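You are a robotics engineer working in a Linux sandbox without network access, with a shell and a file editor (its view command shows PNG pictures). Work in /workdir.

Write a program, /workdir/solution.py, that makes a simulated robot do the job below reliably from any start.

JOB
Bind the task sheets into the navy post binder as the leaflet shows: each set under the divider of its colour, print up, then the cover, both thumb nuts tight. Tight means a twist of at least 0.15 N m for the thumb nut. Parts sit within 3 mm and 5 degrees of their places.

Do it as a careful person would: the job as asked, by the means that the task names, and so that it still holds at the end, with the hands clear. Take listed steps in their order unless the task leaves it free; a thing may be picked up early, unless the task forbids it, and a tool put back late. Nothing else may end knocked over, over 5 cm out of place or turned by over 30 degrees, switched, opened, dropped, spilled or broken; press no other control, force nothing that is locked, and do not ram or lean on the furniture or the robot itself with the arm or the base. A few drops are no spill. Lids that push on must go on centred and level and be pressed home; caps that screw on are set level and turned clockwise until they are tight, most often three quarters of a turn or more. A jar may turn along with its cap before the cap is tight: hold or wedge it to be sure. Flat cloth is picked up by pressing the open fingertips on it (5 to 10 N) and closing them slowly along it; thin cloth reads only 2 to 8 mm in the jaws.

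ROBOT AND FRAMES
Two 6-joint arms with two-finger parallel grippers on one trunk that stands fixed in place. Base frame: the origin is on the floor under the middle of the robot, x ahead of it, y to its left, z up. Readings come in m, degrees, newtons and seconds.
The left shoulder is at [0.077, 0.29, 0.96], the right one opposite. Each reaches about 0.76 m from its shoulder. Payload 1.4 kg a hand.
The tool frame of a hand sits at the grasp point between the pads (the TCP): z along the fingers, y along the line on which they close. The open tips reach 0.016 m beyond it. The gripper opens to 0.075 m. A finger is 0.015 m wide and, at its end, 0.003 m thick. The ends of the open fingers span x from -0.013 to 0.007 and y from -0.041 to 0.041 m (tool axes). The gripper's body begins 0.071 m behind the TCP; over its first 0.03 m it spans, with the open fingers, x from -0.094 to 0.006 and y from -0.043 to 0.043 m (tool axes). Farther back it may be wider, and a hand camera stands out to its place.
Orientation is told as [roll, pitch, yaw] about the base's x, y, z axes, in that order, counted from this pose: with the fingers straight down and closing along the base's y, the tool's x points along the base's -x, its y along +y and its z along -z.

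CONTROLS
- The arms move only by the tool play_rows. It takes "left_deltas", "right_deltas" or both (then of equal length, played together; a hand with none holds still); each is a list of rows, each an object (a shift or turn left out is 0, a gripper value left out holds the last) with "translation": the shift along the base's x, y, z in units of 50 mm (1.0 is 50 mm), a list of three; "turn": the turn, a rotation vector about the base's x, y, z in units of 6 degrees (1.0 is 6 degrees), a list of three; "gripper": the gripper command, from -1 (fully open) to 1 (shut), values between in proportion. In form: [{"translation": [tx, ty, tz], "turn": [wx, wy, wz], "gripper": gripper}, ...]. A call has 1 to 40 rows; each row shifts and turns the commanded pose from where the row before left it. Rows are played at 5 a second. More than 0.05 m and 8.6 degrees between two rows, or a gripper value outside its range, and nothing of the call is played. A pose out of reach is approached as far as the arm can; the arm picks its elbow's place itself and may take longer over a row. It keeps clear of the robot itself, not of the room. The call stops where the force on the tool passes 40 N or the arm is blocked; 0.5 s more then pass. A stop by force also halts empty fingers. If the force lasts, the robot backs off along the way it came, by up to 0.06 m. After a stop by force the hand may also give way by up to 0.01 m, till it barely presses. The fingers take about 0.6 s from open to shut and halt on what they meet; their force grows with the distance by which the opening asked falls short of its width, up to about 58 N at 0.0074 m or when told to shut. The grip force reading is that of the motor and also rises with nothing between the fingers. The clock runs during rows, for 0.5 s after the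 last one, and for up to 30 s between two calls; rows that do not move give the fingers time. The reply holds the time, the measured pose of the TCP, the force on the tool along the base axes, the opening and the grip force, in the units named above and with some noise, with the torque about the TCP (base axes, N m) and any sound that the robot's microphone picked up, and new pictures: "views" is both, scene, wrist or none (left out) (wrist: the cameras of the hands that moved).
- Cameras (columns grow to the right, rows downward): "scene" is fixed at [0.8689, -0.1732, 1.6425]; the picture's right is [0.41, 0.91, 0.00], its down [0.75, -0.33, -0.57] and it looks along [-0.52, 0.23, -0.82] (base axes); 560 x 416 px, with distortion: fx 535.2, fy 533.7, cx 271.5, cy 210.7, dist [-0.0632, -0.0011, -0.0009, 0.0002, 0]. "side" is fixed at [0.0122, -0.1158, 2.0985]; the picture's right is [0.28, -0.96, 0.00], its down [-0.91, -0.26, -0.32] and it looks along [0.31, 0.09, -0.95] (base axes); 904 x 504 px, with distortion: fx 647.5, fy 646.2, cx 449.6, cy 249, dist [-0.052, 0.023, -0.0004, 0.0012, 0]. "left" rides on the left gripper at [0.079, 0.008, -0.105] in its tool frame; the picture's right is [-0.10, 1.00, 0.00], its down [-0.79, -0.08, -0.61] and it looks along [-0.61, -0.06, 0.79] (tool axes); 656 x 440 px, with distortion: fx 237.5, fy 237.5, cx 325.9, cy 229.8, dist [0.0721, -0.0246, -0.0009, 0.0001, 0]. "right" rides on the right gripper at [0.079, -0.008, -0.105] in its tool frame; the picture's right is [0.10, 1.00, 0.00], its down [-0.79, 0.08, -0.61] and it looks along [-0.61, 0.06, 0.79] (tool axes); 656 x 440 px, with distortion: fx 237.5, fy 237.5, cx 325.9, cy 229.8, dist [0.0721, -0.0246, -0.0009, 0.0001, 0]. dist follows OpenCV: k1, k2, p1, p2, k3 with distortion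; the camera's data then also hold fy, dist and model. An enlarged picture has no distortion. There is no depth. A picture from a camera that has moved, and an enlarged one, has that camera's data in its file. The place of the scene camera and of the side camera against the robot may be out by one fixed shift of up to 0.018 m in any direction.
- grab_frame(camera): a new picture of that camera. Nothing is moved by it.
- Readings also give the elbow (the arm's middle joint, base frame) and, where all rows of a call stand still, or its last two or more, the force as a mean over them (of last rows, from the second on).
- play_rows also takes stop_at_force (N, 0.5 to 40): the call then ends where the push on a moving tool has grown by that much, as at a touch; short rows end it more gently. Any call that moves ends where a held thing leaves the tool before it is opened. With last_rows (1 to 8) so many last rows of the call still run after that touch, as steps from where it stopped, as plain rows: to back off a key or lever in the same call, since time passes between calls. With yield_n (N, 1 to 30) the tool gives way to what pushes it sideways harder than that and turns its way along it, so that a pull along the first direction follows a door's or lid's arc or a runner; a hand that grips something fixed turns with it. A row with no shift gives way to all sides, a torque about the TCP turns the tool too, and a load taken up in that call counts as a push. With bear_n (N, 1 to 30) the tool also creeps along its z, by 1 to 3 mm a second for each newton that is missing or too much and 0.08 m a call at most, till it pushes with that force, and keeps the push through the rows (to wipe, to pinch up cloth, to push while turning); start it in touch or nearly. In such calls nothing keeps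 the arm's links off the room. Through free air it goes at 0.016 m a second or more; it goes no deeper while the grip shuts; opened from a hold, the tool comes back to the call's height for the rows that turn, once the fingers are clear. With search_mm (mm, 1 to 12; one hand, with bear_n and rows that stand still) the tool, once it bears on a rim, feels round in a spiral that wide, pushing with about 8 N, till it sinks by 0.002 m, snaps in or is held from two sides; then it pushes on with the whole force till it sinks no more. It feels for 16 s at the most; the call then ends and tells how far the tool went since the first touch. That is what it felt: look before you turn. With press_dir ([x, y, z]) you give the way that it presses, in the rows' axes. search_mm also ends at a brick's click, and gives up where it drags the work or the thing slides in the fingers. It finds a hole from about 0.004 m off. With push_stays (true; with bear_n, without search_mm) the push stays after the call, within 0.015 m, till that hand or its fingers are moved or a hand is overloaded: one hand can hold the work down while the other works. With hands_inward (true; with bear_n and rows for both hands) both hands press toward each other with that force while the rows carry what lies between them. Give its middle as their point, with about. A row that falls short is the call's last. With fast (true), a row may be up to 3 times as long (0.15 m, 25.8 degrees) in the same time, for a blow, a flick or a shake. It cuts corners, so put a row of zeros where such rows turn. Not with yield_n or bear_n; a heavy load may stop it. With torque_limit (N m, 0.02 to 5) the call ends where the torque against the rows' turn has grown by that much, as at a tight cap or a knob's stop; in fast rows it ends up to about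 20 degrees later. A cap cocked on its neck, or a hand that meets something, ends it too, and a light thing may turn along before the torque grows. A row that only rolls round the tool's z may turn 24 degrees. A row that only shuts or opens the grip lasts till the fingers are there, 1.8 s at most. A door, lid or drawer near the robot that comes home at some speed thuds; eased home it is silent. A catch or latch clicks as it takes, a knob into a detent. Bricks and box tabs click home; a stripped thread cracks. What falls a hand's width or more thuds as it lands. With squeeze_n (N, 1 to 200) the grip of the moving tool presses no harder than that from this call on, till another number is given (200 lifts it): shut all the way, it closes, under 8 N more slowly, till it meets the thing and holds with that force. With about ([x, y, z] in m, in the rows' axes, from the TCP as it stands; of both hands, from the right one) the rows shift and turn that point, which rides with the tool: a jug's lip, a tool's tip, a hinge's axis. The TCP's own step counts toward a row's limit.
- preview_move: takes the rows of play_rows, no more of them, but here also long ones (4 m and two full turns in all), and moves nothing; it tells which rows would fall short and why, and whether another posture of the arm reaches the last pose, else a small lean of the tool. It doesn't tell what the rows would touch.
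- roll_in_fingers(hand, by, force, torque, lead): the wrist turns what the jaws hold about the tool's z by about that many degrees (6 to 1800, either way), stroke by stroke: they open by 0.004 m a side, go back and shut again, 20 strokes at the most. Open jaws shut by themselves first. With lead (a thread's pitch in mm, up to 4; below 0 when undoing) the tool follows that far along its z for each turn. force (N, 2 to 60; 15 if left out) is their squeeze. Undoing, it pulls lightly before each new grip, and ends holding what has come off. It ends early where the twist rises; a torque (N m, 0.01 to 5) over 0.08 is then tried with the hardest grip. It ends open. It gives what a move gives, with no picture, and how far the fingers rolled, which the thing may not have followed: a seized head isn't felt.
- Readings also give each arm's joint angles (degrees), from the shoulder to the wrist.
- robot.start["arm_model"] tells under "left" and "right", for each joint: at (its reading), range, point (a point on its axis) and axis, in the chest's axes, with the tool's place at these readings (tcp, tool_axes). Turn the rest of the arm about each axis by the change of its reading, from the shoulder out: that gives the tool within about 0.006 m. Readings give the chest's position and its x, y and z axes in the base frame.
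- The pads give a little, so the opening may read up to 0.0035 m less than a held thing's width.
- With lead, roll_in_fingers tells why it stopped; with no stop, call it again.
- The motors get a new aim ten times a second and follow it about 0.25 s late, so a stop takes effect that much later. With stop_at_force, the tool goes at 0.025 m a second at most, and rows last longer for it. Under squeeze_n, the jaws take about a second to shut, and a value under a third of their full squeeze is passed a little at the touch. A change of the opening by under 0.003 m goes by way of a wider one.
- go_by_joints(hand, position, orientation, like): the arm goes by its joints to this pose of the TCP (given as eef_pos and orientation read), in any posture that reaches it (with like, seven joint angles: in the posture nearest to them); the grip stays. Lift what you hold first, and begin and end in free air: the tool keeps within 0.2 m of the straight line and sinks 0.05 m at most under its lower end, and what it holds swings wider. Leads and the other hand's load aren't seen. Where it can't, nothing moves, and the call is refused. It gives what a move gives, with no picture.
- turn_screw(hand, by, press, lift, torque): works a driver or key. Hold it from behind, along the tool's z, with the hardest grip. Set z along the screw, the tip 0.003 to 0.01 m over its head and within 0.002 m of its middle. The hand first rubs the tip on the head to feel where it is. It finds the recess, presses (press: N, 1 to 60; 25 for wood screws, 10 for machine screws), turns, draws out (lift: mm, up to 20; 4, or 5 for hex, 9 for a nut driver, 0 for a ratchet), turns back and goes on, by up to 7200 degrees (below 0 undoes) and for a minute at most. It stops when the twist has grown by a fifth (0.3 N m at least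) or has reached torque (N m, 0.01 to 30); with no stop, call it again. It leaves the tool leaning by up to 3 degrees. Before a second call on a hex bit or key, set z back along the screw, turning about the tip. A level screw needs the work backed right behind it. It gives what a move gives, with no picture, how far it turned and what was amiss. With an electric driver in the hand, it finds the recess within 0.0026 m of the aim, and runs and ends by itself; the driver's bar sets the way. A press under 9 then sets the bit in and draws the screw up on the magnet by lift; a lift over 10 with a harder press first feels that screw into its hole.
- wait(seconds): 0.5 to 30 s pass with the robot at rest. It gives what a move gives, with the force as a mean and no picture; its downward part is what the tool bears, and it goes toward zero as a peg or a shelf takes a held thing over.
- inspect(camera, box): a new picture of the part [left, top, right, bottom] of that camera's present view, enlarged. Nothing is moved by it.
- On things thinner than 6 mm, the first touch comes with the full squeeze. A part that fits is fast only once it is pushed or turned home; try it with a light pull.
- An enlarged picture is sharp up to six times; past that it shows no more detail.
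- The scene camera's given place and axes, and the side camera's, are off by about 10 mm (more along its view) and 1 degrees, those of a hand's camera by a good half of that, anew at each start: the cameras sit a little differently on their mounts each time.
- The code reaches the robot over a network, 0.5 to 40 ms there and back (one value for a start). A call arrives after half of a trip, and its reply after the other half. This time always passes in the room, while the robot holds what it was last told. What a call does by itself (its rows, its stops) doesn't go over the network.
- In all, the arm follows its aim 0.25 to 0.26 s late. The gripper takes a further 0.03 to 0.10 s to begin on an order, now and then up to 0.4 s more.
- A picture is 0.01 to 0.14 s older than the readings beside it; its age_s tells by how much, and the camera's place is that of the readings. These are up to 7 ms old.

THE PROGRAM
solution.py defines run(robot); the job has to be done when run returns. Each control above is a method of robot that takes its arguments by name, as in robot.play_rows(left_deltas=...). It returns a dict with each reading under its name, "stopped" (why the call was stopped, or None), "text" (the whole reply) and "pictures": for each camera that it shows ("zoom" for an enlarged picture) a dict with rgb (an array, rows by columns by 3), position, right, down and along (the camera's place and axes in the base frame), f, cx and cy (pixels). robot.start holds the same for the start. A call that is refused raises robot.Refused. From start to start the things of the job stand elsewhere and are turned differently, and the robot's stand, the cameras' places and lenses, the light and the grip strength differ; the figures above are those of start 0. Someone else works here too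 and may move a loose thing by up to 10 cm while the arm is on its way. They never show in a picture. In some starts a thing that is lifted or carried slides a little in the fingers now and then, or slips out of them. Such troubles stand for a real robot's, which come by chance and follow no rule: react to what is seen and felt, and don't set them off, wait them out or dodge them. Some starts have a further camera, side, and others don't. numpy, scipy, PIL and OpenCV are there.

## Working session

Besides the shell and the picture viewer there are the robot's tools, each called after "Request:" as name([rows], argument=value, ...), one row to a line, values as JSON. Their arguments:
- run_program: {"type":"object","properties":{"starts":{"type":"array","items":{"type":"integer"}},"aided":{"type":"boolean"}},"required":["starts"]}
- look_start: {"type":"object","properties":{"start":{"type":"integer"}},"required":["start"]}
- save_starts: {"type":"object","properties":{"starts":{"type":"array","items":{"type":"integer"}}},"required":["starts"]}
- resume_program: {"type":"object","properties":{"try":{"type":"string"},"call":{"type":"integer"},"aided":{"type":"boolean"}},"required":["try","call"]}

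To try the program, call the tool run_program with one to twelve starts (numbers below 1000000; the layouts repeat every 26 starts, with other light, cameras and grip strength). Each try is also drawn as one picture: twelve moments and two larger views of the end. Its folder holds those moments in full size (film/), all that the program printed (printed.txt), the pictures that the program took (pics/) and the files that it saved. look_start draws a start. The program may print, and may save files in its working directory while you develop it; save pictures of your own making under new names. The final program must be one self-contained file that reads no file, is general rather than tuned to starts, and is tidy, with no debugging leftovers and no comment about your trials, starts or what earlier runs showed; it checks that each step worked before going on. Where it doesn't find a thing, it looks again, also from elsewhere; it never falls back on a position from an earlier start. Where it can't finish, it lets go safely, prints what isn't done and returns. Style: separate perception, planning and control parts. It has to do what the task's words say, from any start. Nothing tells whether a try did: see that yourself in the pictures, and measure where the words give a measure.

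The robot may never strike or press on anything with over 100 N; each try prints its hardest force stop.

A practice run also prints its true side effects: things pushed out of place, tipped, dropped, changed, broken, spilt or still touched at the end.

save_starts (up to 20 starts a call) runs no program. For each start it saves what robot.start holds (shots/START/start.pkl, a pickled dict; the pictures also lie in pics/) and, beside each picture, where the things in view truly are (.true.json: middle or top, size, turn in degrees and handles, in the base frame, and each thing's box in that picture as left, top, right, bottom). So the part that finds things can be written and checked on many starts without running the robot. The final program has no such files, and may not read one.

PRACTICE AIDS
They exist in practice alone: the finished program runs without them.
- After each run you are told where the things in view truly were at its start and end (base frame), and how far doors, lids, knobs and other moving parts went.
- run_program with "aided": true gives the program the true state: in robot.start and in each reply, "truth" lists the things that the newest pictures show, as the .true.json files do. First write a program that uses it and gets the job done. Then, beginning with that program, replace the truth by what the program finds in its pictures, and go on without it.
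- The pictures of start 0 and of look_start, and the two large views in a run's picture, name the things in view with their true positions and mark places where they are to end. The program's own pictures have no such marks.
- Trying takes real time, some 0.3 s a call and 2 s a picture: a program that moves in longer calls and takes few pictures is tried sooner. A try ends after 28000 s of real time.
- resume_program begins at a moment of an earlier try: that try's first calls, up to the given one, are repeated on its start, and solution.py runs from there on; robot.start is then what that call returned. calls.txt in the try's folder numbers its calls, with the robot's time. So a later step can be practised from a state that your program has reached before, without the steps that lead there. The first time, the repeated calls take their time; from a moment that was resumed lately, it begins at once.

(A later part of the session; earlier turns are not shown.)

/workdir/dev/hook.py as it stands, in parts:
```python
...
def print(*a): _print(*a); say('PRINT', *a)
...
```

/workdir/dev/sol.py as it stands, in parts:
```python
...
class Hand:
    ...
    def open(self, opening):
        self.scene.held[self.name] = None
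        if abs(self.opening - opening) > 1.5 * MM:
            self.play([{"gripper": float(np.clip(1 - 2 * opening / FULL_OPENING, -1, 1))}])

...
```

```bash
cd /workdir/runs; n=$(grep -n 'does not go onto its post' 038_start148/log.txt | head -1 | cut -d: -f1); sed -n "$((n-110)),$((n+40))p" 038_start148/log.txt | cut -c1-170
```

```text
 385  594.8     STOP play_rows stopped in row 6 (left hand): the torque grew by the amount asked; the commanded pose is now the measured one
 386  595.8     = 0.659 
 388  597.5    m131 left navy binder cover: True 0.94 0.94 146 d [ 0.8  1.4 -0.3  0.2 -0.1 -0.1]
 388  597.5    m132 left thumb nut 2: True 0.98 0.98 97 d [-0.2  0.1 -0.3  0.3  0.3  0. ]
 389  598.5    > shut 0.019 0.026
 390  599.5     = True left 22.3 F 4
 390  599.5    > stroke 1 . [0.511, 0.42, 0.787]
 390  599.5     nut [-0.   0.1 -8.8] F [2.4, 1.7, 2.3] T [-0.05, 0.1, -0.07]
 391  600.6     STOP play_rows stopped in row 3 (left hand): the torque grew by the amount asked; the commanded pose is now the measured one
 392  601.5     = 0.128 
 393  601.5    m133 left navy binder cover: True 0.96 0.96 147 d [ 1.1  0.6  0.3  0.2 -0.1 -0.2]
 393  601.5    m134 left thumb nut 2: True 0.98 0.98 98 d [-0.3  0.3 -0.4  0.2  0.1  0. ]
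 393  601.5    nut [-0.   0.1 -9. ] F [-1.0, -0.5, -0.8] T [0.01, 0.0, -0.01]
 394  603.3  snap fasten
 394  603.3  > fasten 0
 394  603.3   > fetch_nut
 394  603.3    > find_nut
 394  603.3     > nut_places
 394  603.3      = <generator object Job.nut_places at 0x7f6c86787e20> 
 394  603.3     > look_at left [0.563, -0.018, 0.758]
 395  607.0      = True 
 396  607.0     m135 left sorter: False 0.91 0.90 78 d [-1.3  1.7 -1.6  0.3  0.2 -0. ]
 397  607.0     found thumb nut 1 [559.7 -12.5 758.6] tilt 29
 397  607.0     = ('thumb nut 1', 'left', '.') 
 397  607.0    > pick_nut left thumb nut 1 .
 401  613.5     m136 left thumb nut 1: True 0.96 0.95 196 d [-1.   0.  -1.1 -0.2  0.3  0. ]
 404  615.0     m137 left thumb nut 1: True 0.94 0.90 214 d [-0.5 -1.1 -0.3 -0.2  0.  -0. ]
 406  617.2     > shut 0.019 0.026
 407  618.1      = True left 22.9 F 9
 408  619.9     = True 
 410  619.9    m138 left thumb nut 1: True 0.93 0.93 146 d [ 0.6  0.4  0.1  0.  -0.8  0. ]
 410  619.9    = thumb nut 1 
 410  619.9   snap seat_nut
 410  619.9   > seat_nut thumb nut 1 0
 414  625.9    m139 left thumb nut 1: True 0.95 0.94 144 d [-0.9 -0.8  0.6 -0.1  0.3  0. ]
 414  625.9    m140 left navy binder cover: True 0.91 0.91 212 d [-1.9  2.5 -0.1  0.3 -0.4  0. ]
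 414  625.9    m141 left binder: True 0.66 0.65 52 d [ 0.7 -0.2  0.1 -0.1  0.   0.5]
 415  627.4    nut [-0.2  0.7  8.8] F [0.2, 0.7, 2.4] T [-0.06, 0.08, -0.04]
 416  628.2    nut [-0.1 -0.2  5.5] F [0.2, 0.6, 0.5] T [-0.05, 0.04, -0.02]
 417  628.9    nut [0.1 0.3 3.4] F [-3.9, 0.5, 0.7] T [-0.12, 0.02, -0.03]
 418  629.6    nut [0.3 0.4 2.2] F [-0.3, 1.6, 1.7] T [-0.03, 0.03, -0.03]
 419  630.4    nut [-0.6 -0.2  0.2] F [2.6, -0.2, 5.2] T [-0.09, 0.02, -0.02]
 420  631.1    nut [-1.1 -0.2 -0.2] F [-0.6, 0.0, 8.8] T [-0.06, -0.01, 0.03]
 421  631.9    nut [-1.7 -0.2 -0.3] F [-5.9, -0.4, 7.8] T [-0.03, -0.07, 0.08]
 422  632.6    nut [-1.  0. -0.] F [-3.1, -0.5, 5.9] T [-0.06, 0.01, 0.01]
 423  633.3    nut [-1.2 -0.   0. ] F [-0.1, -0.3, 5.2] T [-0.02, 0.03, -0.01]
 424  634.1    nut [-0.8  0.1 -0. ] F [-0.5, -0.7, 5.3] T [-0.02, 0.0, 0.0]
 425  634.8    nut [-0.6  0.2  0.1] F [0.4, -0.5, 5.2] T [-0.01, 0.01, 0.0]
 426  635.7    nut [ 0.3  0.1 -0.6] F [-5.9, -0.3, 8.5] T [-0.05, -0.02, -0.08]
 427  636.4    nut [-0.6 -0.3 -0.8] F [-4.5, -0.7, 12.9] T [-0.02, 0.0, -0.03]
 428  637.1    nut [-1.6 -0.3 -1.6] F [3.1, -0.1, 16.5] T [-0.06, 0.03, -0.03]
 430  637.1    m142 left thumb nut 1: True 0.96 0.95 146 d [ 1.   0.9 -0.6  0.2 -0.1 -0. ]
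 430  637.1    m143 left navy binder cover: True 0.87 0.87 169 d [-0.3  0.5 -2.2 -0.2 -0.1  0.3]
 430  637.1    nut [-2.9 -0.6 -0.4] F [3.1, -0.1, 16.5] T [-0.06, 0.03, -0.03]
 434  639.6    m144 left thumb nut 1: True 0.95 0.95 144 d [-1.  -0.9  0.7 -0.3  0.4  0. ]
 434  639.6    m145 left navy binder cover: True 0.90 0.89 215 d [-1.3  0.3  2.3  0.3  0.  -0.1]
 434  639.6    m146 left binder: True 0.69 0.68 52 d [ 0.2 -0.3  0.2 -0.1  0.1  0.1]
 435  641.1    nut [ 1.4  0.8 11.3] F [1.6, 0.4, 1.5] T [-0.08, 0.03, -0.01]
 436  641.8    nut [-0.1 -0.4  8.7] F [-5.7, 0.8, 0.4] T [-0.13, 0.03, -0.04]
 437  642.6    nut [-0.8  0.3  6.9] F [1.4, 1.0, 0.4] T [0.03, 0.04, 0.02]
 438  643.3    nut [-0.7  0.3  5.3] F [0.4, -0.3, 2.7] T [-0.04, 0.07, 0.01]
 439  644.0    nut [ 0.4 -0.3  2.1] F [-6.9, -0.6, 0.7] T [0.01, 0.01, 0.0]
 440  644.8    nut [-0.3  0.3  0.2] F [3.8, 0.5, 2.9] T [-0.06, 0.03, 0.05]
 441  645.5    nut [-0.2  0.3 -0.1] F [4.7, 0.6, 4.3] T [-0.05, 0.02, 0.02]
 442  646.3    nut [-0.6  0.3 -0.5] F [0.1, 0.8, 7.5] T [-0.06, 0.0, 0.0]
 443  647.0    nut [-1.8  0.  -1.2] F [-3.2, -1.3, 10.0] T [-0.01, -0.05, 0.06]
 444  647.9    nut [-1.9 -0.1 -1.6] F [3.5, -3.6, 13.2] T [0.03, 0.04, 0.06]
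 446  647.9    m147 left thumb nut 1: True 0.97 0.96 144 d [ 0.3  0.3 -0.2  0.1 -0.  -0. ]
 446  647.9    m148 left navy binder cover: True 0.92 0.91 164 d [ 0.2  0.2 -1.9 -0.   0.2 -0.2]
 446  647.9    nut [-2.5 -0.2  0. ] F [3.5, -3.6, 13.2] T [0.03, 0.04, 0.06]
 450  650.1    m149 left thumb nut 1: True 0.96 0.95 144 d [-0.3 -0.3  0.2 -0.1  0.1  0. ]
 450  650.1    m150 left navy binder cover: True 0.93 0.93 214 d [-1.  -0.   1.6  0.3 -0.4 -0.1]
 450  650.1    m151 left binder: True 0.60 0.59 52 d [ 0.4 -0.4 -0.1 -0.1 -0.   0.1]
 451  651.7    nut [-1.1  0.7 10.6] F [0.7, 0.7, 2.2] T [-0.07, 0.07, 0.02]
 452  652.4    nut [-0.  -0.7  7. ] F [-3.1, 0.1, 1.2] T [-0.03, 0.01, -0.02]
 453  653.1    nut [-0.1 -0.8  4.7] F [-4.3, 0.5, 0.5] T [-0.1, 0.06, -0.03]
 454  653.9    nut [-0.5  0.4  2.8] F [1.2, 1.4, 0.5] T [-0.05, 0.02, -0.02]
 455  654.6    nut [-1.1  0.8  0.5] F [0.6, 0.8, 0.5] T [0.01, 0.05, -0.01]
 456  655.4    nut [-0.2  0.8  0.3] F [2.2, 1.2, 1.7] T [-0.06, 0.03, 0.03]
 457  656.1    nut [-0.6  0.6  0.3] F [0.3, -0.6, 1.0] T [-0.01, 0.0, 0.03]
 458  656.8    nut [-0.4  0.1  0.2] F [-2.7, 0.7, 0.0] T [0.06, -0.06, 0.01]
 459  657.6    nut [-0.1  0.3 -0.3] F [4.6, 0.1, 5.7] T [0.01, -0.07, 0.04]
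 460  658.3    nut [-0.9  0.  -0.7] F [4.3, 0.0, 8.3] T [-0.07, 0.02, 0.03]
 461  659.1    nut [-0.1 -0.  -0.5] F [3.8, 0.2, 7.9] T [-0.03, 0.03, 0.01]
 462  659.8    nut [-1.  -0.2 -1.4] F [1.2, -2.1, 11.2] T [-0.03, 0.03, 0.04]
 463  660.5    nut [-1.1 -0.3 -1.7] F [-1.2, -3.6, 14.3] T [-0.02, -0.05, -0.04]
 465  660.5    m152 left thumb nut 1: True 0.96 0.96 144 d [-0.2 -0.1  0.1 -0.1  0.1  0. ]
 465  660.5    m153 left navy binder cover: True 0.94 0.94 154 d [ 0.3  0.6 -1.7 -0.2  0.2  0.3]
 465  660.5    nut [-1.3 -0.9 -0. ] F [-1.2, -3.6, 14.3] T [-0.02, -0.05, -0.04]
 469  662.9    m154 left thumb nut 1: True 0.95 0.95 144 d [-0.  -0.1  0.  -0.1  0.1  0. ]
 469  662.9    m155 left navy binder cover: True 0.88 0.87 218 d [-0.7  0.3  2.2  0.3 -0.  -0.2]
 469  662.9    m156 left binder: True 0.66 0.65 52 d [ 0.1 -0.1  0.3 -0.1  0.1  0.1]
 470  664.4    nut [-0.8  0.3 11.8] F [-0.2, -0.7, 1.4] T [-0.05, 0.03, -0.04]
 471  665.2    nut [-0.7 -0.7  8.6] F [-2.3, 0.3, 0.7] T [-0.05, 0.05, -0.03]
 472  665.9    nut [-0.3 -1.1  6.2] F [-5.1, 0.0, 0.4] T [-0.07, 0.01, -0.04]
 473  666.7    nut [ 0.  -0.   4.2] F [0.3, 1.0, 2.0] T [-0.05, 0.03, -0.03]
 474  667.4    nut [-1.1  0.3  3. ] F [0.2, -0.5, 1.5] T [0.02, 0.03, 0.04]
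 475  668.1    nut [-0.4 -0.8  2.1] F [2.0, 1.1, 0.2] T [-0.01, 0.02, 0.03]
 476  668.9    nut [0.2 0.2 1.3] F [-4.5, -0.3, 0.5] T [0.01, 0.04, 0.07]
 477  669.6    nut [0.2 0.9 0.4] F [-0.2, 0.6, 2.5] T [-0.01, 0.03, 0.06]
 478  670.4    nut [-0.1 -0.2  0.1] F [-3.6, 0.2, 0.3] T [0.05, -0.04, 0.02]
 479  671.1    nut [-0.6 -0.1 -0.1] F [-4.2, -0.6, 3.5] T [-0.01, -0.07, 0.01]
 480  671.9    nut [-0.8 -0.4 -0.9] F [1.5, -0.9, 7.9] T [-0.05, 0.0, 0.06]
 481  672.6    nut [-0.8 -0.4 -0.9] F [-0.3, 0.5, 7.4] T [-0.05, 0.0, 0.01]
 482  673.4    nut [-0.4  0.  -0.8] F [-4.0, -0.5, 7.4] T [-0.07, -0.07, -0.01]
 483  674.1    nut [-1.6  0.  -1.2] F [-1.9, -1.3, 11.5] T [-0.07, -0.01, 0.0]
 484  674.8    nut [-1.4 -0.1 -1.7] F [-1.3, -1.5, 14.1] T [-0.06, 0.05, -0.02]
 486  674.8    m157 left thumb nut 1: True 0.98 0.97 144 d [ 0.6  0.6 -0.4  0.2 -0.   0. ]
 486  674.8    m158 left navy binder cover: True 0.90 0.88 165 d [ 0.2  0.7 -1.8 -0.2 -0.1  0.2]
 486  674.8    nut [-2.6 -0.7 -0.6] F [-1.3, -1.5, 14.1] T [-0.06, 0.05, -0.02]
 487  676.2    ! the thumb nut does not go onto its post
 487  676.2   ! the thumb nut does not go onto its post
 487  676.2  PRINT Trying again: the thumb nut does not go onto its post.
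 487  676.2  > back_off
 488  677.6  snap fasten
 488  677.6  > fasten 0
 488  677.6   snap seat_nut
 488  677.6   > seat_nut thumb nut 1 0
 492  679.5    m159 left thumb nut 1: True 0.94 0.94 144 d [-0.6 -0.6  0.4 -0.1  0.2  0. ]
 492  679.5    m160 left navy binder cover: True 0.89 0.89 214 d [-1.4  0.1  1.1  0.3  0.1 -0.2]
 492  679.5    m161 left binder: True 0.62 0.62 52 d [ 0.4 -0.2  0.1 -0.1  0.   0.1]
 493  681.3    nut [-0.5 -0.6  8.2] F [-1.1, 0.4, 2.3] T [-0.07, 0.03, -0.01]
 494  682.0    nut [-0.2 -0.9  5.3] F [-2.8, 0.8, 0.6] T [-0.05, 0.03, -0.03]
 495  682.8    nut [0.1 0.4 3.7] F [0.1, 0.1, 1.4] T [-0.09, 0.05, -0.04]
 496  683.5    nut [-0.2  0.4  0.9] F [-0.6, 0.4, 2.0] T [-0.03, 0.0, -0.03]
 497  684.3    nut [-0.5  0.6 -0.3] F [-0.2, 0.1, 4.5] T [-0.06, 0.05, -0.04]
 498  685.0    nut [-0.5  0.6 -0.3] F [-5.7, -0.8, 3.8] T [-0.05, -0.05, -0.04]
 499  685.8    nut [-0.5  0.7 -0.3] F [3.0, -0.3, 6.0] T [-0.08, 0.0, 0.01]
 500  686.5    nut [-0.8  0.5 -0.2] F [0.5, -0.2, 2.6] T [0.01, 0.03, -0.01]
 501  687.5    nut [-1.6 -0.  -0.1] F [-5.1, 0.2, 4.6] T [0.09, -0.02, -0.03]
 502  688.2    nut [-0.7  0.2 -0.3] F [-1.2, -0.1, 2.9] T [0.02, -0.04, -0.01]
 503  688.9    nut [-0.4  0.3 -0.2] F [-4.3, 0.4, 1.7] T [0.08, -0.02, 0.0]
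 504  689.7    nut [ 0.3  0.1 -0.7] F [-4.0, 0.4, 8.0] T [-0.06, -0.07, 0.07]
 505  690.4    nut [-0.2  0.2 -1.1] F [-3.8, -0.5, 10.5] T [-0.02, -0.1, 0.03]
 506  691.1    nut [-1.4  0.  -1.8] F [2.4, -2.0, 14.2] T [-0.03, 0.0, 0.08]
 508  691.1    m162 left thumb nut 1: True 0.96 0.95 144 d [-0.1 -0.1  0.1 -0.1  0.1  0. ]
 508  691.1    m163 left navy binder cover: True 0.90 0.90 166 d [ 0.1 -0.1 -1.7 -0.  -0.1 -0.1]
 508  691.1    nut [-1.3  0.1 -0.3] F [2.4, -2.0, 14.2] T [-0.03, 0.0, 0.08]
 512  693.7    m164 left thumb nut 1: True 0.95 0.94 144 d [ 0.   0.  -0.   0.   0.1  0. ]
 512  693.7    m165 left navy binder cover: True 0.89 0.89 214 d [-0.4  0.6  2.5  0.3  0.2 -0. ]
 512  693.7    m166 left binder: True 0.64 0.63 52 d [-0.  -0.1  0.3 -0.1  0.1  0. ]
 513  695.2    nut [-0.4 -1.  11.4] F [-0.3, 0.6, 1.1] T [-0.05, 0.06, -0.04]
 514  696.0    nut [-0.1 -1.   8.5] F [-3.5, -0.4, 1.4] T [-0.06, 0.04, -0.03]
 515  696.7    nut [0.2 0.4 6.7] F [0.7, 0.0, 1.5] T [-0.06, 0.03, -0.04]
 516  697.4    nut [-1.2  0.7  4.7] F [-0.4, -0.2, 2.0] T [0.04, 0.07, 0.06]
 517  698.2    nut [-0.5  0.7  2.6] F [-0.5, 0.7, 1.2] T [0.01, 0.05, 0.01]
 518  698.9    nut [-0.3  0.5  2.8] F [-5.4, -0.1, 0.0] T [0.01, -0.08, 0.07]
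 519  699.7    nut [-0.  -0.2  1. ] F [-0.6, 0.1, 1.1] T [0.04, -0.01, 0.01]
 520  700.4    nut [ 0.1  0.2 -0.9] F [1.9, -0.2, 2.2] T [0.03, 0.06, 0.0]
 521  701.1    nut [ 0.5 -0.1 -3.5] F [1.2, -0.6, 3.7] T [-0.08, 0.24, 0.0]
 523  701.1    m167 left thumb nut 1: True 0.97 0.96 142 d [ 0.7  0.7 -0.4  0.6 -0.1  0. ]
```

```bash
cd /workdir/runs; cat > /workdir/dev/t22.py <<'EOF'
import glob,re,numpy as np
rows=[]
for f in sorted(glob.glob('/workdir/runs/0[23]*/log.txt')):
    if f.split('/')[-2][:3] not in ('027','032','038'): continue
    L=open(f).read().splitlines()
    i=0; cur=None; out=[]
    for l in L:
        if '> seat_nut' in l: cur=dict(post=l.split()[-1],att=[],seq=[]); out.append(cur); on=True; continue
        if cur is None: continue
        if '> stroke' in l or ' ! ' in l: cur['ok']='> stroke' in l; cur=None; continue
        m=re.search(r' nut \[(.*?)\]',l)
        if m: cur['seq'].append([float(x) for x in m.group(1).split()])
        elif 'left binder' in l: cur['seq']=[]; cur['att'].append(cur['seq'])
    s=[]
    for c in out:
        for a in c['att']:
            if a:
                a=np.array(a); near=a[:-1][np.abs(a[:-1,2]-0.2)<1.2]
                s.append(f"p{c['post']} n{len(a)} end{a[-1].tolist()}")
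    print(f.split('/')[-2],' | '.join(s))
EOF
python3 /workdir/dev/t22.py | cut -c1-330
```

```text
027_start124 p1 n21 end[0.0, -0.2, -3.4] | p0 n12 end[-1.2, -0.6, -3.9]
027_start125 
027_start126 p1 n10 end[0.9, 1.0, -1.1] | p1 n9 end[-1.0, -0.1, -2.9] | p0 n8 end[0.5, 0.4, -3.0]
027_start127 p1 n10 end[-1.0, -0.0, -4.9] | p0 n13 end[0.1, 0.0, -3.3]
027_start128 
027_start129 p1 n11 end[-1.4, -0.6, -4.7] | p0 n14 end[-0.4, -0.0, -3.7]
027_start130 p1 n11 end[-1.3, -0.0, -3.0] | p0 n10 end[-1.5, -0.8, 0.6] | p0 n16 end[0.8, -0.1, -2.7]
027_start131 p1 n9 end[2.4, 0.6, -4.5] | p1 n7 end[3.0, -0.2, -3.9] | p1 n8 end[1.4, -0.4, -4.3] | p1 n8 end[-0.4, -1.4, -4.3] | p1 n9 end[1.0, 0.5, -4.4] | p0 n16 end[-0.8, -0.5, -3.9]
027_start132 p1 n8 end[-0.7, 0.2, -4.1] | p0 n7 end[0.6, 0.1, -2.9]
027_start133 p1 n9 end[-0.5, -0.3, -3.8] | p0 n9 end[-0.3, -0.0, -3.5]
027_start134 p1 n16 end[0.3, 1.7, -1.0] | p1 n10 end[-0.4, -0.2, -3.9] | p0 n13 end[-0.2, -0.8, -1.7]
027_start135 
032_start136 p1 n10 end[-0.1, -0.2, -3.3] | p0 n10 end[-1.2, -0.6, -2.5]
032_start137 p1 n8 end[-0.3, -0.1, -3.6] | p0 n8 end[0.4, 0.1, -2.8]
032_start138 
032_start139 p1 n11 end[-1.3, -0.7, 0.3] | p1 n11 end[-1.2, -0.2, -0.2] | p1 n11 end[-1.1, -0.0, 0.0] | p1 n9 end[0.7, -0.3, -3.1] | p0 n11 end[0.8, 0.6, -1.1] | p0 n16 end[0.4, 0.7, -1.1] | p0 n10 end[-0.8, -0.1, -2.5]
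032_start140 p1 n11 end[-0.0, -0.2, -2.7] | p0 n17 end[-0.5, -1.3, -2.4]
032_start141 p1 n8 end[0.3, 0.0, -3.2] | p0 n11 end[1.0, -0.3, -2.7]
032_start142 p1 n8 end[-0.2, 0.1, -3.6]
032_start143 
032_start144 p1 n14 end[-0.3, 0.1, -3.3] | p0 n8 end[0.1, 0.1, -3.1]
032_start145 p1 n7 end[-0.5, 0.1, -3.8] | p0 n13 end[-0.4, -0.7, -3.4]
032_start146 p1 n8 end[-0.2, 0.1, -3.4] | p0 n7 end[0.3, 0.1, -2.7]
032_start147 p1 n10 end[-0.2, -0.3, -3.4] | p0 n12 end[0.4, 0.2, -2.7]
038_start148 p1 n9 end[-0.7, 0.8, -4.4] | p0 n15 end[-2.9, -0.6, -0.4] | p0 n11 end[-2.5, -0.2, 0.0] | p0 n14 end[-1.3, -0.9, -0.0] | p0 n16 end[-2.6, -0.7, -0.6] | p0 n15 end[-1.3, 0.1, -0.3] | p0 n10 end[-0.8, -0.1, -3.8]
038_start149 p1 n7 end[-1.9, -0.4, -3.8] | p0 n9 end[-0.4, -0.3, -3.6]
038_start150 p1 n8 end[-0.2, -0.1, -3.9] | p0 n12 end[-0.7, -0.5, -3.5]
038_start151 p1 n9 end[-0.2, 0.6, -3.6] | p0 n8 end[0.0, -0.2, -3.5]
038_start152 p1 n9 end[0.1, -0.2, -3.3] | p0 n9 end[-0.1, -0.4, -3.3]
038_start153 p1 n13 end[-0.5, -0.1, -2.3] | p0 n15 end[-0.2, 0.3, -3.4]
038_start154 p1 n7 end[0.3, -0.3, -3.3] | p0 n7 end[-0.3, -0.3, -3.6]
038_start155 p1 n9 end[-0.4, -0.0, -3.8] | p0 n8 end[-1.7, -1.1, -4.1] | p0 n10 end[-1.6, -1.0, -4.3]
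038_start156 p1 n10 end[-1.7, 0.2, -0.6] | p1 n9 end[-0.7, -0.3, -2.6] | p0 n9 end[-0.5, -0.0, -3.8]
038_start164 p1 n11 end[-1.9, -1.0, -0.2] | p1 n21 end[-0.2, -1.4, 1.2] | p1 n18 end[-0.6, -0.3, -3.5] | p0 n11 end[0.1, -0.1, -3.1]
038_start168 p1 n7 end[-0.8, 0.3, -4.1] | p0 n13 end[-0.3, -0.2, -1.9]
038_start169 p1 n16 end[1.8, 0.6, -0.6] | p1 n15 end[0.1, -0.2, -3.7] | p0 n10 end[0.2, -0.1, -3.1]
```

```bash
cd /workdir/runs; for r in 038_start149 038_start150; do n=$(grep -n 'slipped' $r/log.txt | head -1 | cut -d: -f1); sed -n "$((n-8)),$((n+32))p" $r/log.txt | cut -c1-150; echo; done
```

```text
 105  143.7  > bind_sheet pink task sheet set
 105  143.7   > watch_posts
 105  143.7   > take_sheet pink task sheet set
 108  151.3    m40 right sorter: True 0.81 0.81 1088 d [-3.4 -0.4 -1.6  0.3  0.6  0.1]
 108  151.3    m41 right pink task sheet set: True 0.95 0.94 236 d [-0.1  0.1 -0.4 -0.1 -0.1  0. ]
 113  157.1    > shut 0.003 0.006
 114  158.0     = True right 3.9 F 4
 115  160.4    STOP play_rows stopped in row 10 (right hand): the held thing left the tool; the commanded pose is now the measured one
 115  160.4    ! the pink task sheet set slipped out of the fingers
 115  160.4   ! the pink task sheet set slipped out of the fingers
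 115  160.4  PRINT Trying again: the pink task sheet set slipped out of the fingers.
 115  160.4  > back_off
 115  160.4  snap bind_sheet
 115  160.4  > bind_sheet pink task sheet set
 115  160.4   > recover_sheet pink task sheet set
 115  160.4    snap find_sheet
 115  160.4    > find_sheet pink task sheet set
 117  164.1     > in_slot pink task sheet set
 117  164.1      > look_at right [0.474, -0.224, 0.868]
 118  166.8       = True 
 119  166.8      m42 right pink task sheet set: True 0.93 0.92 224 d [ -0.5 -34.   -0.2   0.2   0.4   2.5]
 119  166.8      = True 
 119  166.8   > watch_posts
 119  166.8   > take_sheet pink task sheet set
 121  169.8    m43 right sorter: True 0.78 0.78 1441 d [-2.3  1.1 -1.5 -0.1  0.4  0.4]
 121  169.8    m44 right pink task sheet set: True 0.95 0.94 264 d [-2.2  1.9 -0.4  0.1 -0.5  2.5]
 123  172.9    > shut 0.003 0.006
 124  173.9     = True right 3.9 F 2
 125  179.3   > present_sheet pink task sheet set
 125  179.3    > watch_posts
 128  187.7    m45 left pink task sheet set: True 1.00 1.00 464 d [ 0.8 12.6 -6.   1.  -0.5 -3.1]
 128  187.7    m46 left yellow divider: True 1.00 1.00 232 d [ 0.2 -0.2  0.1 -0.   0.1 -0. ]
 128  187.7    m47 left binder: True 0.96 0.88 336 d [ 0.1 -0.   0.1  0.  -0.  -0.1]
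 128  187.7   > thread pink task sheet set
 131  190.8    m48 left pink task sheet set: True 1.00 1.00 471 d [ 1.3  1.9 -2.3 -0.1 -0.1 -0.2]
 131  190.8    holes [[1.2, 3.6, 14.2], [2.4, 3.6, 14.1]] F [-3.6, -6.2, 0.5]
 132  191.8    holes [[0.2, 0.7, 13.6], [0.3, 0.7, 13.3]] F [-3.1, -5.5, 1.4]
 133  192.5    holes [[0.1, -0.9, 11.6], [0.1, -0.9, 11.4]] F [-2.6, -6.2, 2.0]
 134  193.3    holes [[0.8, 0.1, 7.1], [0.8, 0.1, 6.9]] F [-2.3, -1.7, 0.8]
 135  194.0    holes [[-0.1, -0.9, 3.4], [-0.2, -0.9, 3.2]] F [-3.6, -7.0, 3.3]
 136  194.7    holes [[0.6, 0.1, 0.6], [0.6, 0.1, 0.6]] F [-2.2, -5.6, 3.0]

 217  302.4  > bind_sheet navy binder cover
 217  302.4   > watch_posts
 217  302.4   > take_sheet navy binder cover
 220  309.7    m81 right sorter: True 0.95 0.95 325 d [-1.1 -0.9 -0.2  0.1  0.3  0. ]
 220  309.7    m82 right navy binder cover: True 0.94 0.93 258 d [ 0.1  0.2  0.1 -0.   0.1  0. ]
 224  314.6    > shut 0.001 0.005
 225  315.5     = True right 2.2 F 2
 226  317.7    STOP play_rows stopped in row 9 (right hand): the held thing left the tool; the commanded pose is now the measured one
 226  317.7    ! the navy binder cover slipped out of the fingers
 226  317.7   ! the navy binder cover slipped out of the fingers
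 226  317.7  PRINT Trying again: the navy binder cover slipped out of the fingers.
 226  317.7  > back_off
 226  317.7  snap bind_sheet
 226  317.7  > bind_sheet navy binder cover
 226  317.7   > recover_sheet navy binder cover
 226  317.7    snap find_sheet
 226  317.7    > find_sheet navy binder cover
 228  323.1     > in_slot navy binder cover
 228  323.1      > look_at right [0.468, -0.009, 0.874]
 229  327.3       = True 
 230  327.3      m83 right navy binder cover: True 0.90 0.89 276 d [  0.2 -18.5  -1.1   0.    0.    0.6]
 230  327.3      = True 
 230  327.3   > watch_posts
 230  327.3   > take_sheet navy binder cover
 232  328.6    m84 right sorter: True 0.85 0.84 356 d [-0.9  2.2 -0.8  0.2  0.2  0.3]
 232  328.6    m85 right navy binder cover: True 0.92 0.91 249 d [-0.6 -0.3  1.2  0.1  0.  -0.1]
 236  333.3    > shut 0.001 0.005
 237  334.2     = True right 2.2 F 3
 238  336.6   > present_sheet navy binder cover
 238  336.6    > watch_posts
 241  343.9    m86 left navy binder cover: True 0.96 0.94 446 d [ 3.   3.5 -2.2  0.2  0.5 -0.7]
 241  343.9    m87 left blue divider: True 1.00 1.00 216 d [ 0.  -0.1 -0.3 -0.  -0.1 -0. ]
 241  343.9    m88 left binder: True 0.91 0.91 179 d [ 0.1 -0.2  0.   0.  -0.   0. ]
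 241  343.9   > thread navy binder cover
 244  347.1    m89 left navy binder cover: True 0.97 0.96 464 d [ 0.4  1.4 -0.8 -0.  -0.1 -0.2]
 244  347.1    holes [[0.8, 2.5, 12.1], [1.1, 2.5, 12.6]] F [-3.2, -7.1, 3.6]
 245  348.1    holes [[-0.2, 1.0, 11.8], [-0.0, 1.0, 12.2]] F [1.7, 3.9, -5.1]
 246  348.8    holes [[0.6, 0.5, 6.9], [0.8, 0.5, 6.5]] F [0.6, -0.9, -1.7]
 247  349.5    holes [[0.7, 0.2, 6.0], [0.8, 0.2, 5.7]] F [-3.3, -5.4, 2.8]
 248  350.2    holes [[0.2, -0.1, 0.8], [0.4, -0.1, 0.8]] F [-3.6, -6.6, 3.4]
 249  350.9    holes [[-0.3, -0.1, 0.2], [-0.2, -0.1, 0.3]] F [1.5, 2.4, -0.3]
```

```bash
cd /workdir/dev && cat t_drop.py && sed -n 337,392p src/70_job.py && grep -h -B3 'slipped out' ../runs/0{19,20,27,32,38}_*/log.txt | grep STOP | cut -c1-90; grep -l 'slipped out' ../runs/0{19,20,27,32,38}_*/log.txt | while read f; do echo $f $(grep -c '> in_slot' $f) $(grep -c '> lift_sheet' $f) $(grep -c '> prop_sheet' $f) "$(grep PRINT $f | tail -2 | head -1 | cut -c1-120)"; done
```

```text
# forced drops: for each sheet, once, in the exit (0), the transit (1) or the threading (2+)
DROP = dict(plan={}, phase=None, rng=None, share=1.0)
_play, _take = Hand.play, Job.take_sheet
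def play(self, rows, **options):
    name = self.scene.held[self.name]
    if self.name == 'right' and name in DROP['plan'] and 'translation' in rows[0]:
        phase, part = DROP['plan'][name]
        if phase > 0: DROP['plan'][name] = (phase - 1, part)
        else:
            del DROP['plan'][name]; k = min(len(rows) - 1, int(part * len(rows)))
            rows = [dict(r) for r in rows[:k + 3]]; rows[k]['gripper'] = 0.2
            _play(self, rows, **options); self.rebase(); self.scene.held[self.name] = None; self.belief.hang(name, None, spread(0.05, 30 * DEG))
            say('DROPPED at row', k, fmt(self.scene.pose(name) @ SHEET_NAMED[name].middle)); raise Slipped(f"the {name} was dropped on purpose")
    return _play(self, rows, **options)
Hand.play = play
def do(self):
    rng = np.random.default_rng(int(abs(self.eyes.robot.start['left_eef_pos'][0]) * 1e4) + SEED)
    for s in SHEETS: DROP['plan'][s.name] = (int(rng.choice(PHASES)), rng.uniform(0.05, 0.9))
    say(DROP['plan'])
    self.persist(self.survey)
    for sheet in SHEETS: self.persist(self.bind_sheet, sheet, tries=4)
Job.do = do
SEED, PHASES, LIMIT = 0, [1, 1, 1, 1, 1, 1, 2, 4, 7], 2200
    # ----- a sheet that has slid or fallen -----

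    def recover_sheet(self, sheet):
        """Find a sheet that has fallen. Unless it is back in its slot or on the posts, get it into a hand."""
        scene = self.scene
        for _ in range(5):
            self.find_sheet(sheet)
            if sheet in scene.filed:
                return
            if is_threaded(scene, sheet):
                scene.fallen, scene.bound = [], scene.bound + 1
                return
            if pick := edge_pick(scene, sheet):
                return self.lift_sheet(sheet, pick)
            self.prop_sheet(sheet)
        raise Trouble(f"the {sheet.name} cannot be picked up")

    def find_sheet(self, sheet):
        """Look for a sheet where it was last, where the fixed cameras see it, then along the desk."""
        scene, eyes = self.scene, self.eyes
        before = scene.pose(sheet.name)
        last = (before @ sheet.middle)[:3, 3]
        for hand in self.hands.values():
            hand.open(max(hand.opening, SHEET_OPENING))
        scene.fallen = []
        self.rest(self.right)
        if abs(move(inverse(scene.pose("sorter")), last)[1] - sheet.slot) < 0.03 and self.in_slot(sheet):
            return
        self.rest(self.left)
        for yaw, y in ((0, None), (-30, None), (30, None), (0, 0.35), (-30, 0.1), (0, -0.25)):
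            point = eyes.hint(sheet.name) if y is None else np.array([(scene.front + scene.back) / 2, y, DESK_Z])
            point = np.r_[last[:2], DESK_Z] if point is None else point
            hand = self.left if point[1] > scene.pose("sorter")[1, 3] - 0.05 else self.right
            self.rest(self.hands[OTHER[hand.name]])
            if self.look_at(hand, point, distance=0.32, yaws=(yaw, yaw - 25, yaw + 25, yaw - 50, yaw + 50)):
                if eyes.find_fallen(hand.name, sheet, before):
                    return
        if not self.in_slot(sheet):
            raise Trouble(f"the {sheet.name} is not to be found")

    def in_slot(self, sheet):
        """See whether a sheet has dropped back into its slot."""
        scene, last = self.scene, self.scene.pose(sheet.name)
        self.belief.place(sheet.name, sheet.in_sorter, IN_SLOT + spread((2 * MM, 0.02, 2 * MM), 2 * DEG), "sorter")
        scene.filed.append(sheet)
        self.look_at(self.right, move(scene.pose(sheet.name), [0.1, 0, 0]))
        if self.eyes.sheet("right", sheet, self.eyes.look("right"), share=0.7):
            return True
        scene.filed.remove(sheet)
        self.belief.place(sheet.name, last, spread(0.05, 30 * DEG))
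        self.rest(self.right)
        return False

    def prop_sheet(self, sheet):
        """Pinch a sheet that lies flat between a hole and its short edge, and draw its spine onto the posts' tips."""
        hand, scene, eyes = self.left, self.scene, self.eyes
 108  156.9    STOP play_rows stopped in row 21 (right hand): the held thing left the tool
 278  351.4    STOP play_rows stopped in row 2 (right hand): the held thing left the tool;
 279  386.0    STOP play_rows stopped in row 9 (right hand): the held thing left the tool;
 147  203.9    STOP play_rows stopped in row 11 (right hand): the held thing left the tool
 228  316.7    STOP play_rows stopped in row 9 (right hand): the held thing left the tool;
 239  335.5    STOP play_rows stopped in row 9 (right hand): the held thing left the tool;
 113  160.2    STOP play_rows stopped in row 15 (right hand): the held thing left the tool
 207  293.0    STOP play_rows stopped in row 1 (right hand): the held thing left the tool;
 115  160.4    STOP play_rows stopped in row 10 (right hand): the held thing left the tool
 226  317.7    STOP play_rows stopped in row 9 (right hand): the held thing left the tool;
../runs/019_start100/log.txt 0 0 0  108  156.9  PRINT Trying again: the pink task sheet set slipped out of the fingers.
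../runs/020_start113/log.txt 0 0 0  269  343.4  PRINT Trying again: the blue divider does not go onto the posts.
../runs/020_start122/log.txt 0 0 0  344  469.3  PRINT Trying again: the thumb nut is not seen in the hand.
../runs/020_start123/log.txt 0 0 0  147  203.9  PRINT Trying again: the pink divider slipped out of the fingers.
../runs/032_start137/log.txt 2 0 0  239  335.5  PRINT Trying again: the navy binder cover slipped out of the fingers.
../runs/032_start139/log.txt 2 0 0  207  293.0  PRINT Trying again: the blue task sheet set slipped out of the fingers.
../runs/038_start149/log.txt 1 0 0  115  160.4  PRINT Trying again: the pink task sheet set slipped out of the fingers.
../runs/038_start150/log.txt 1 0 0  226  317.7  PRINT Trying again: the navy binder cover slipped out of the fingers.
```

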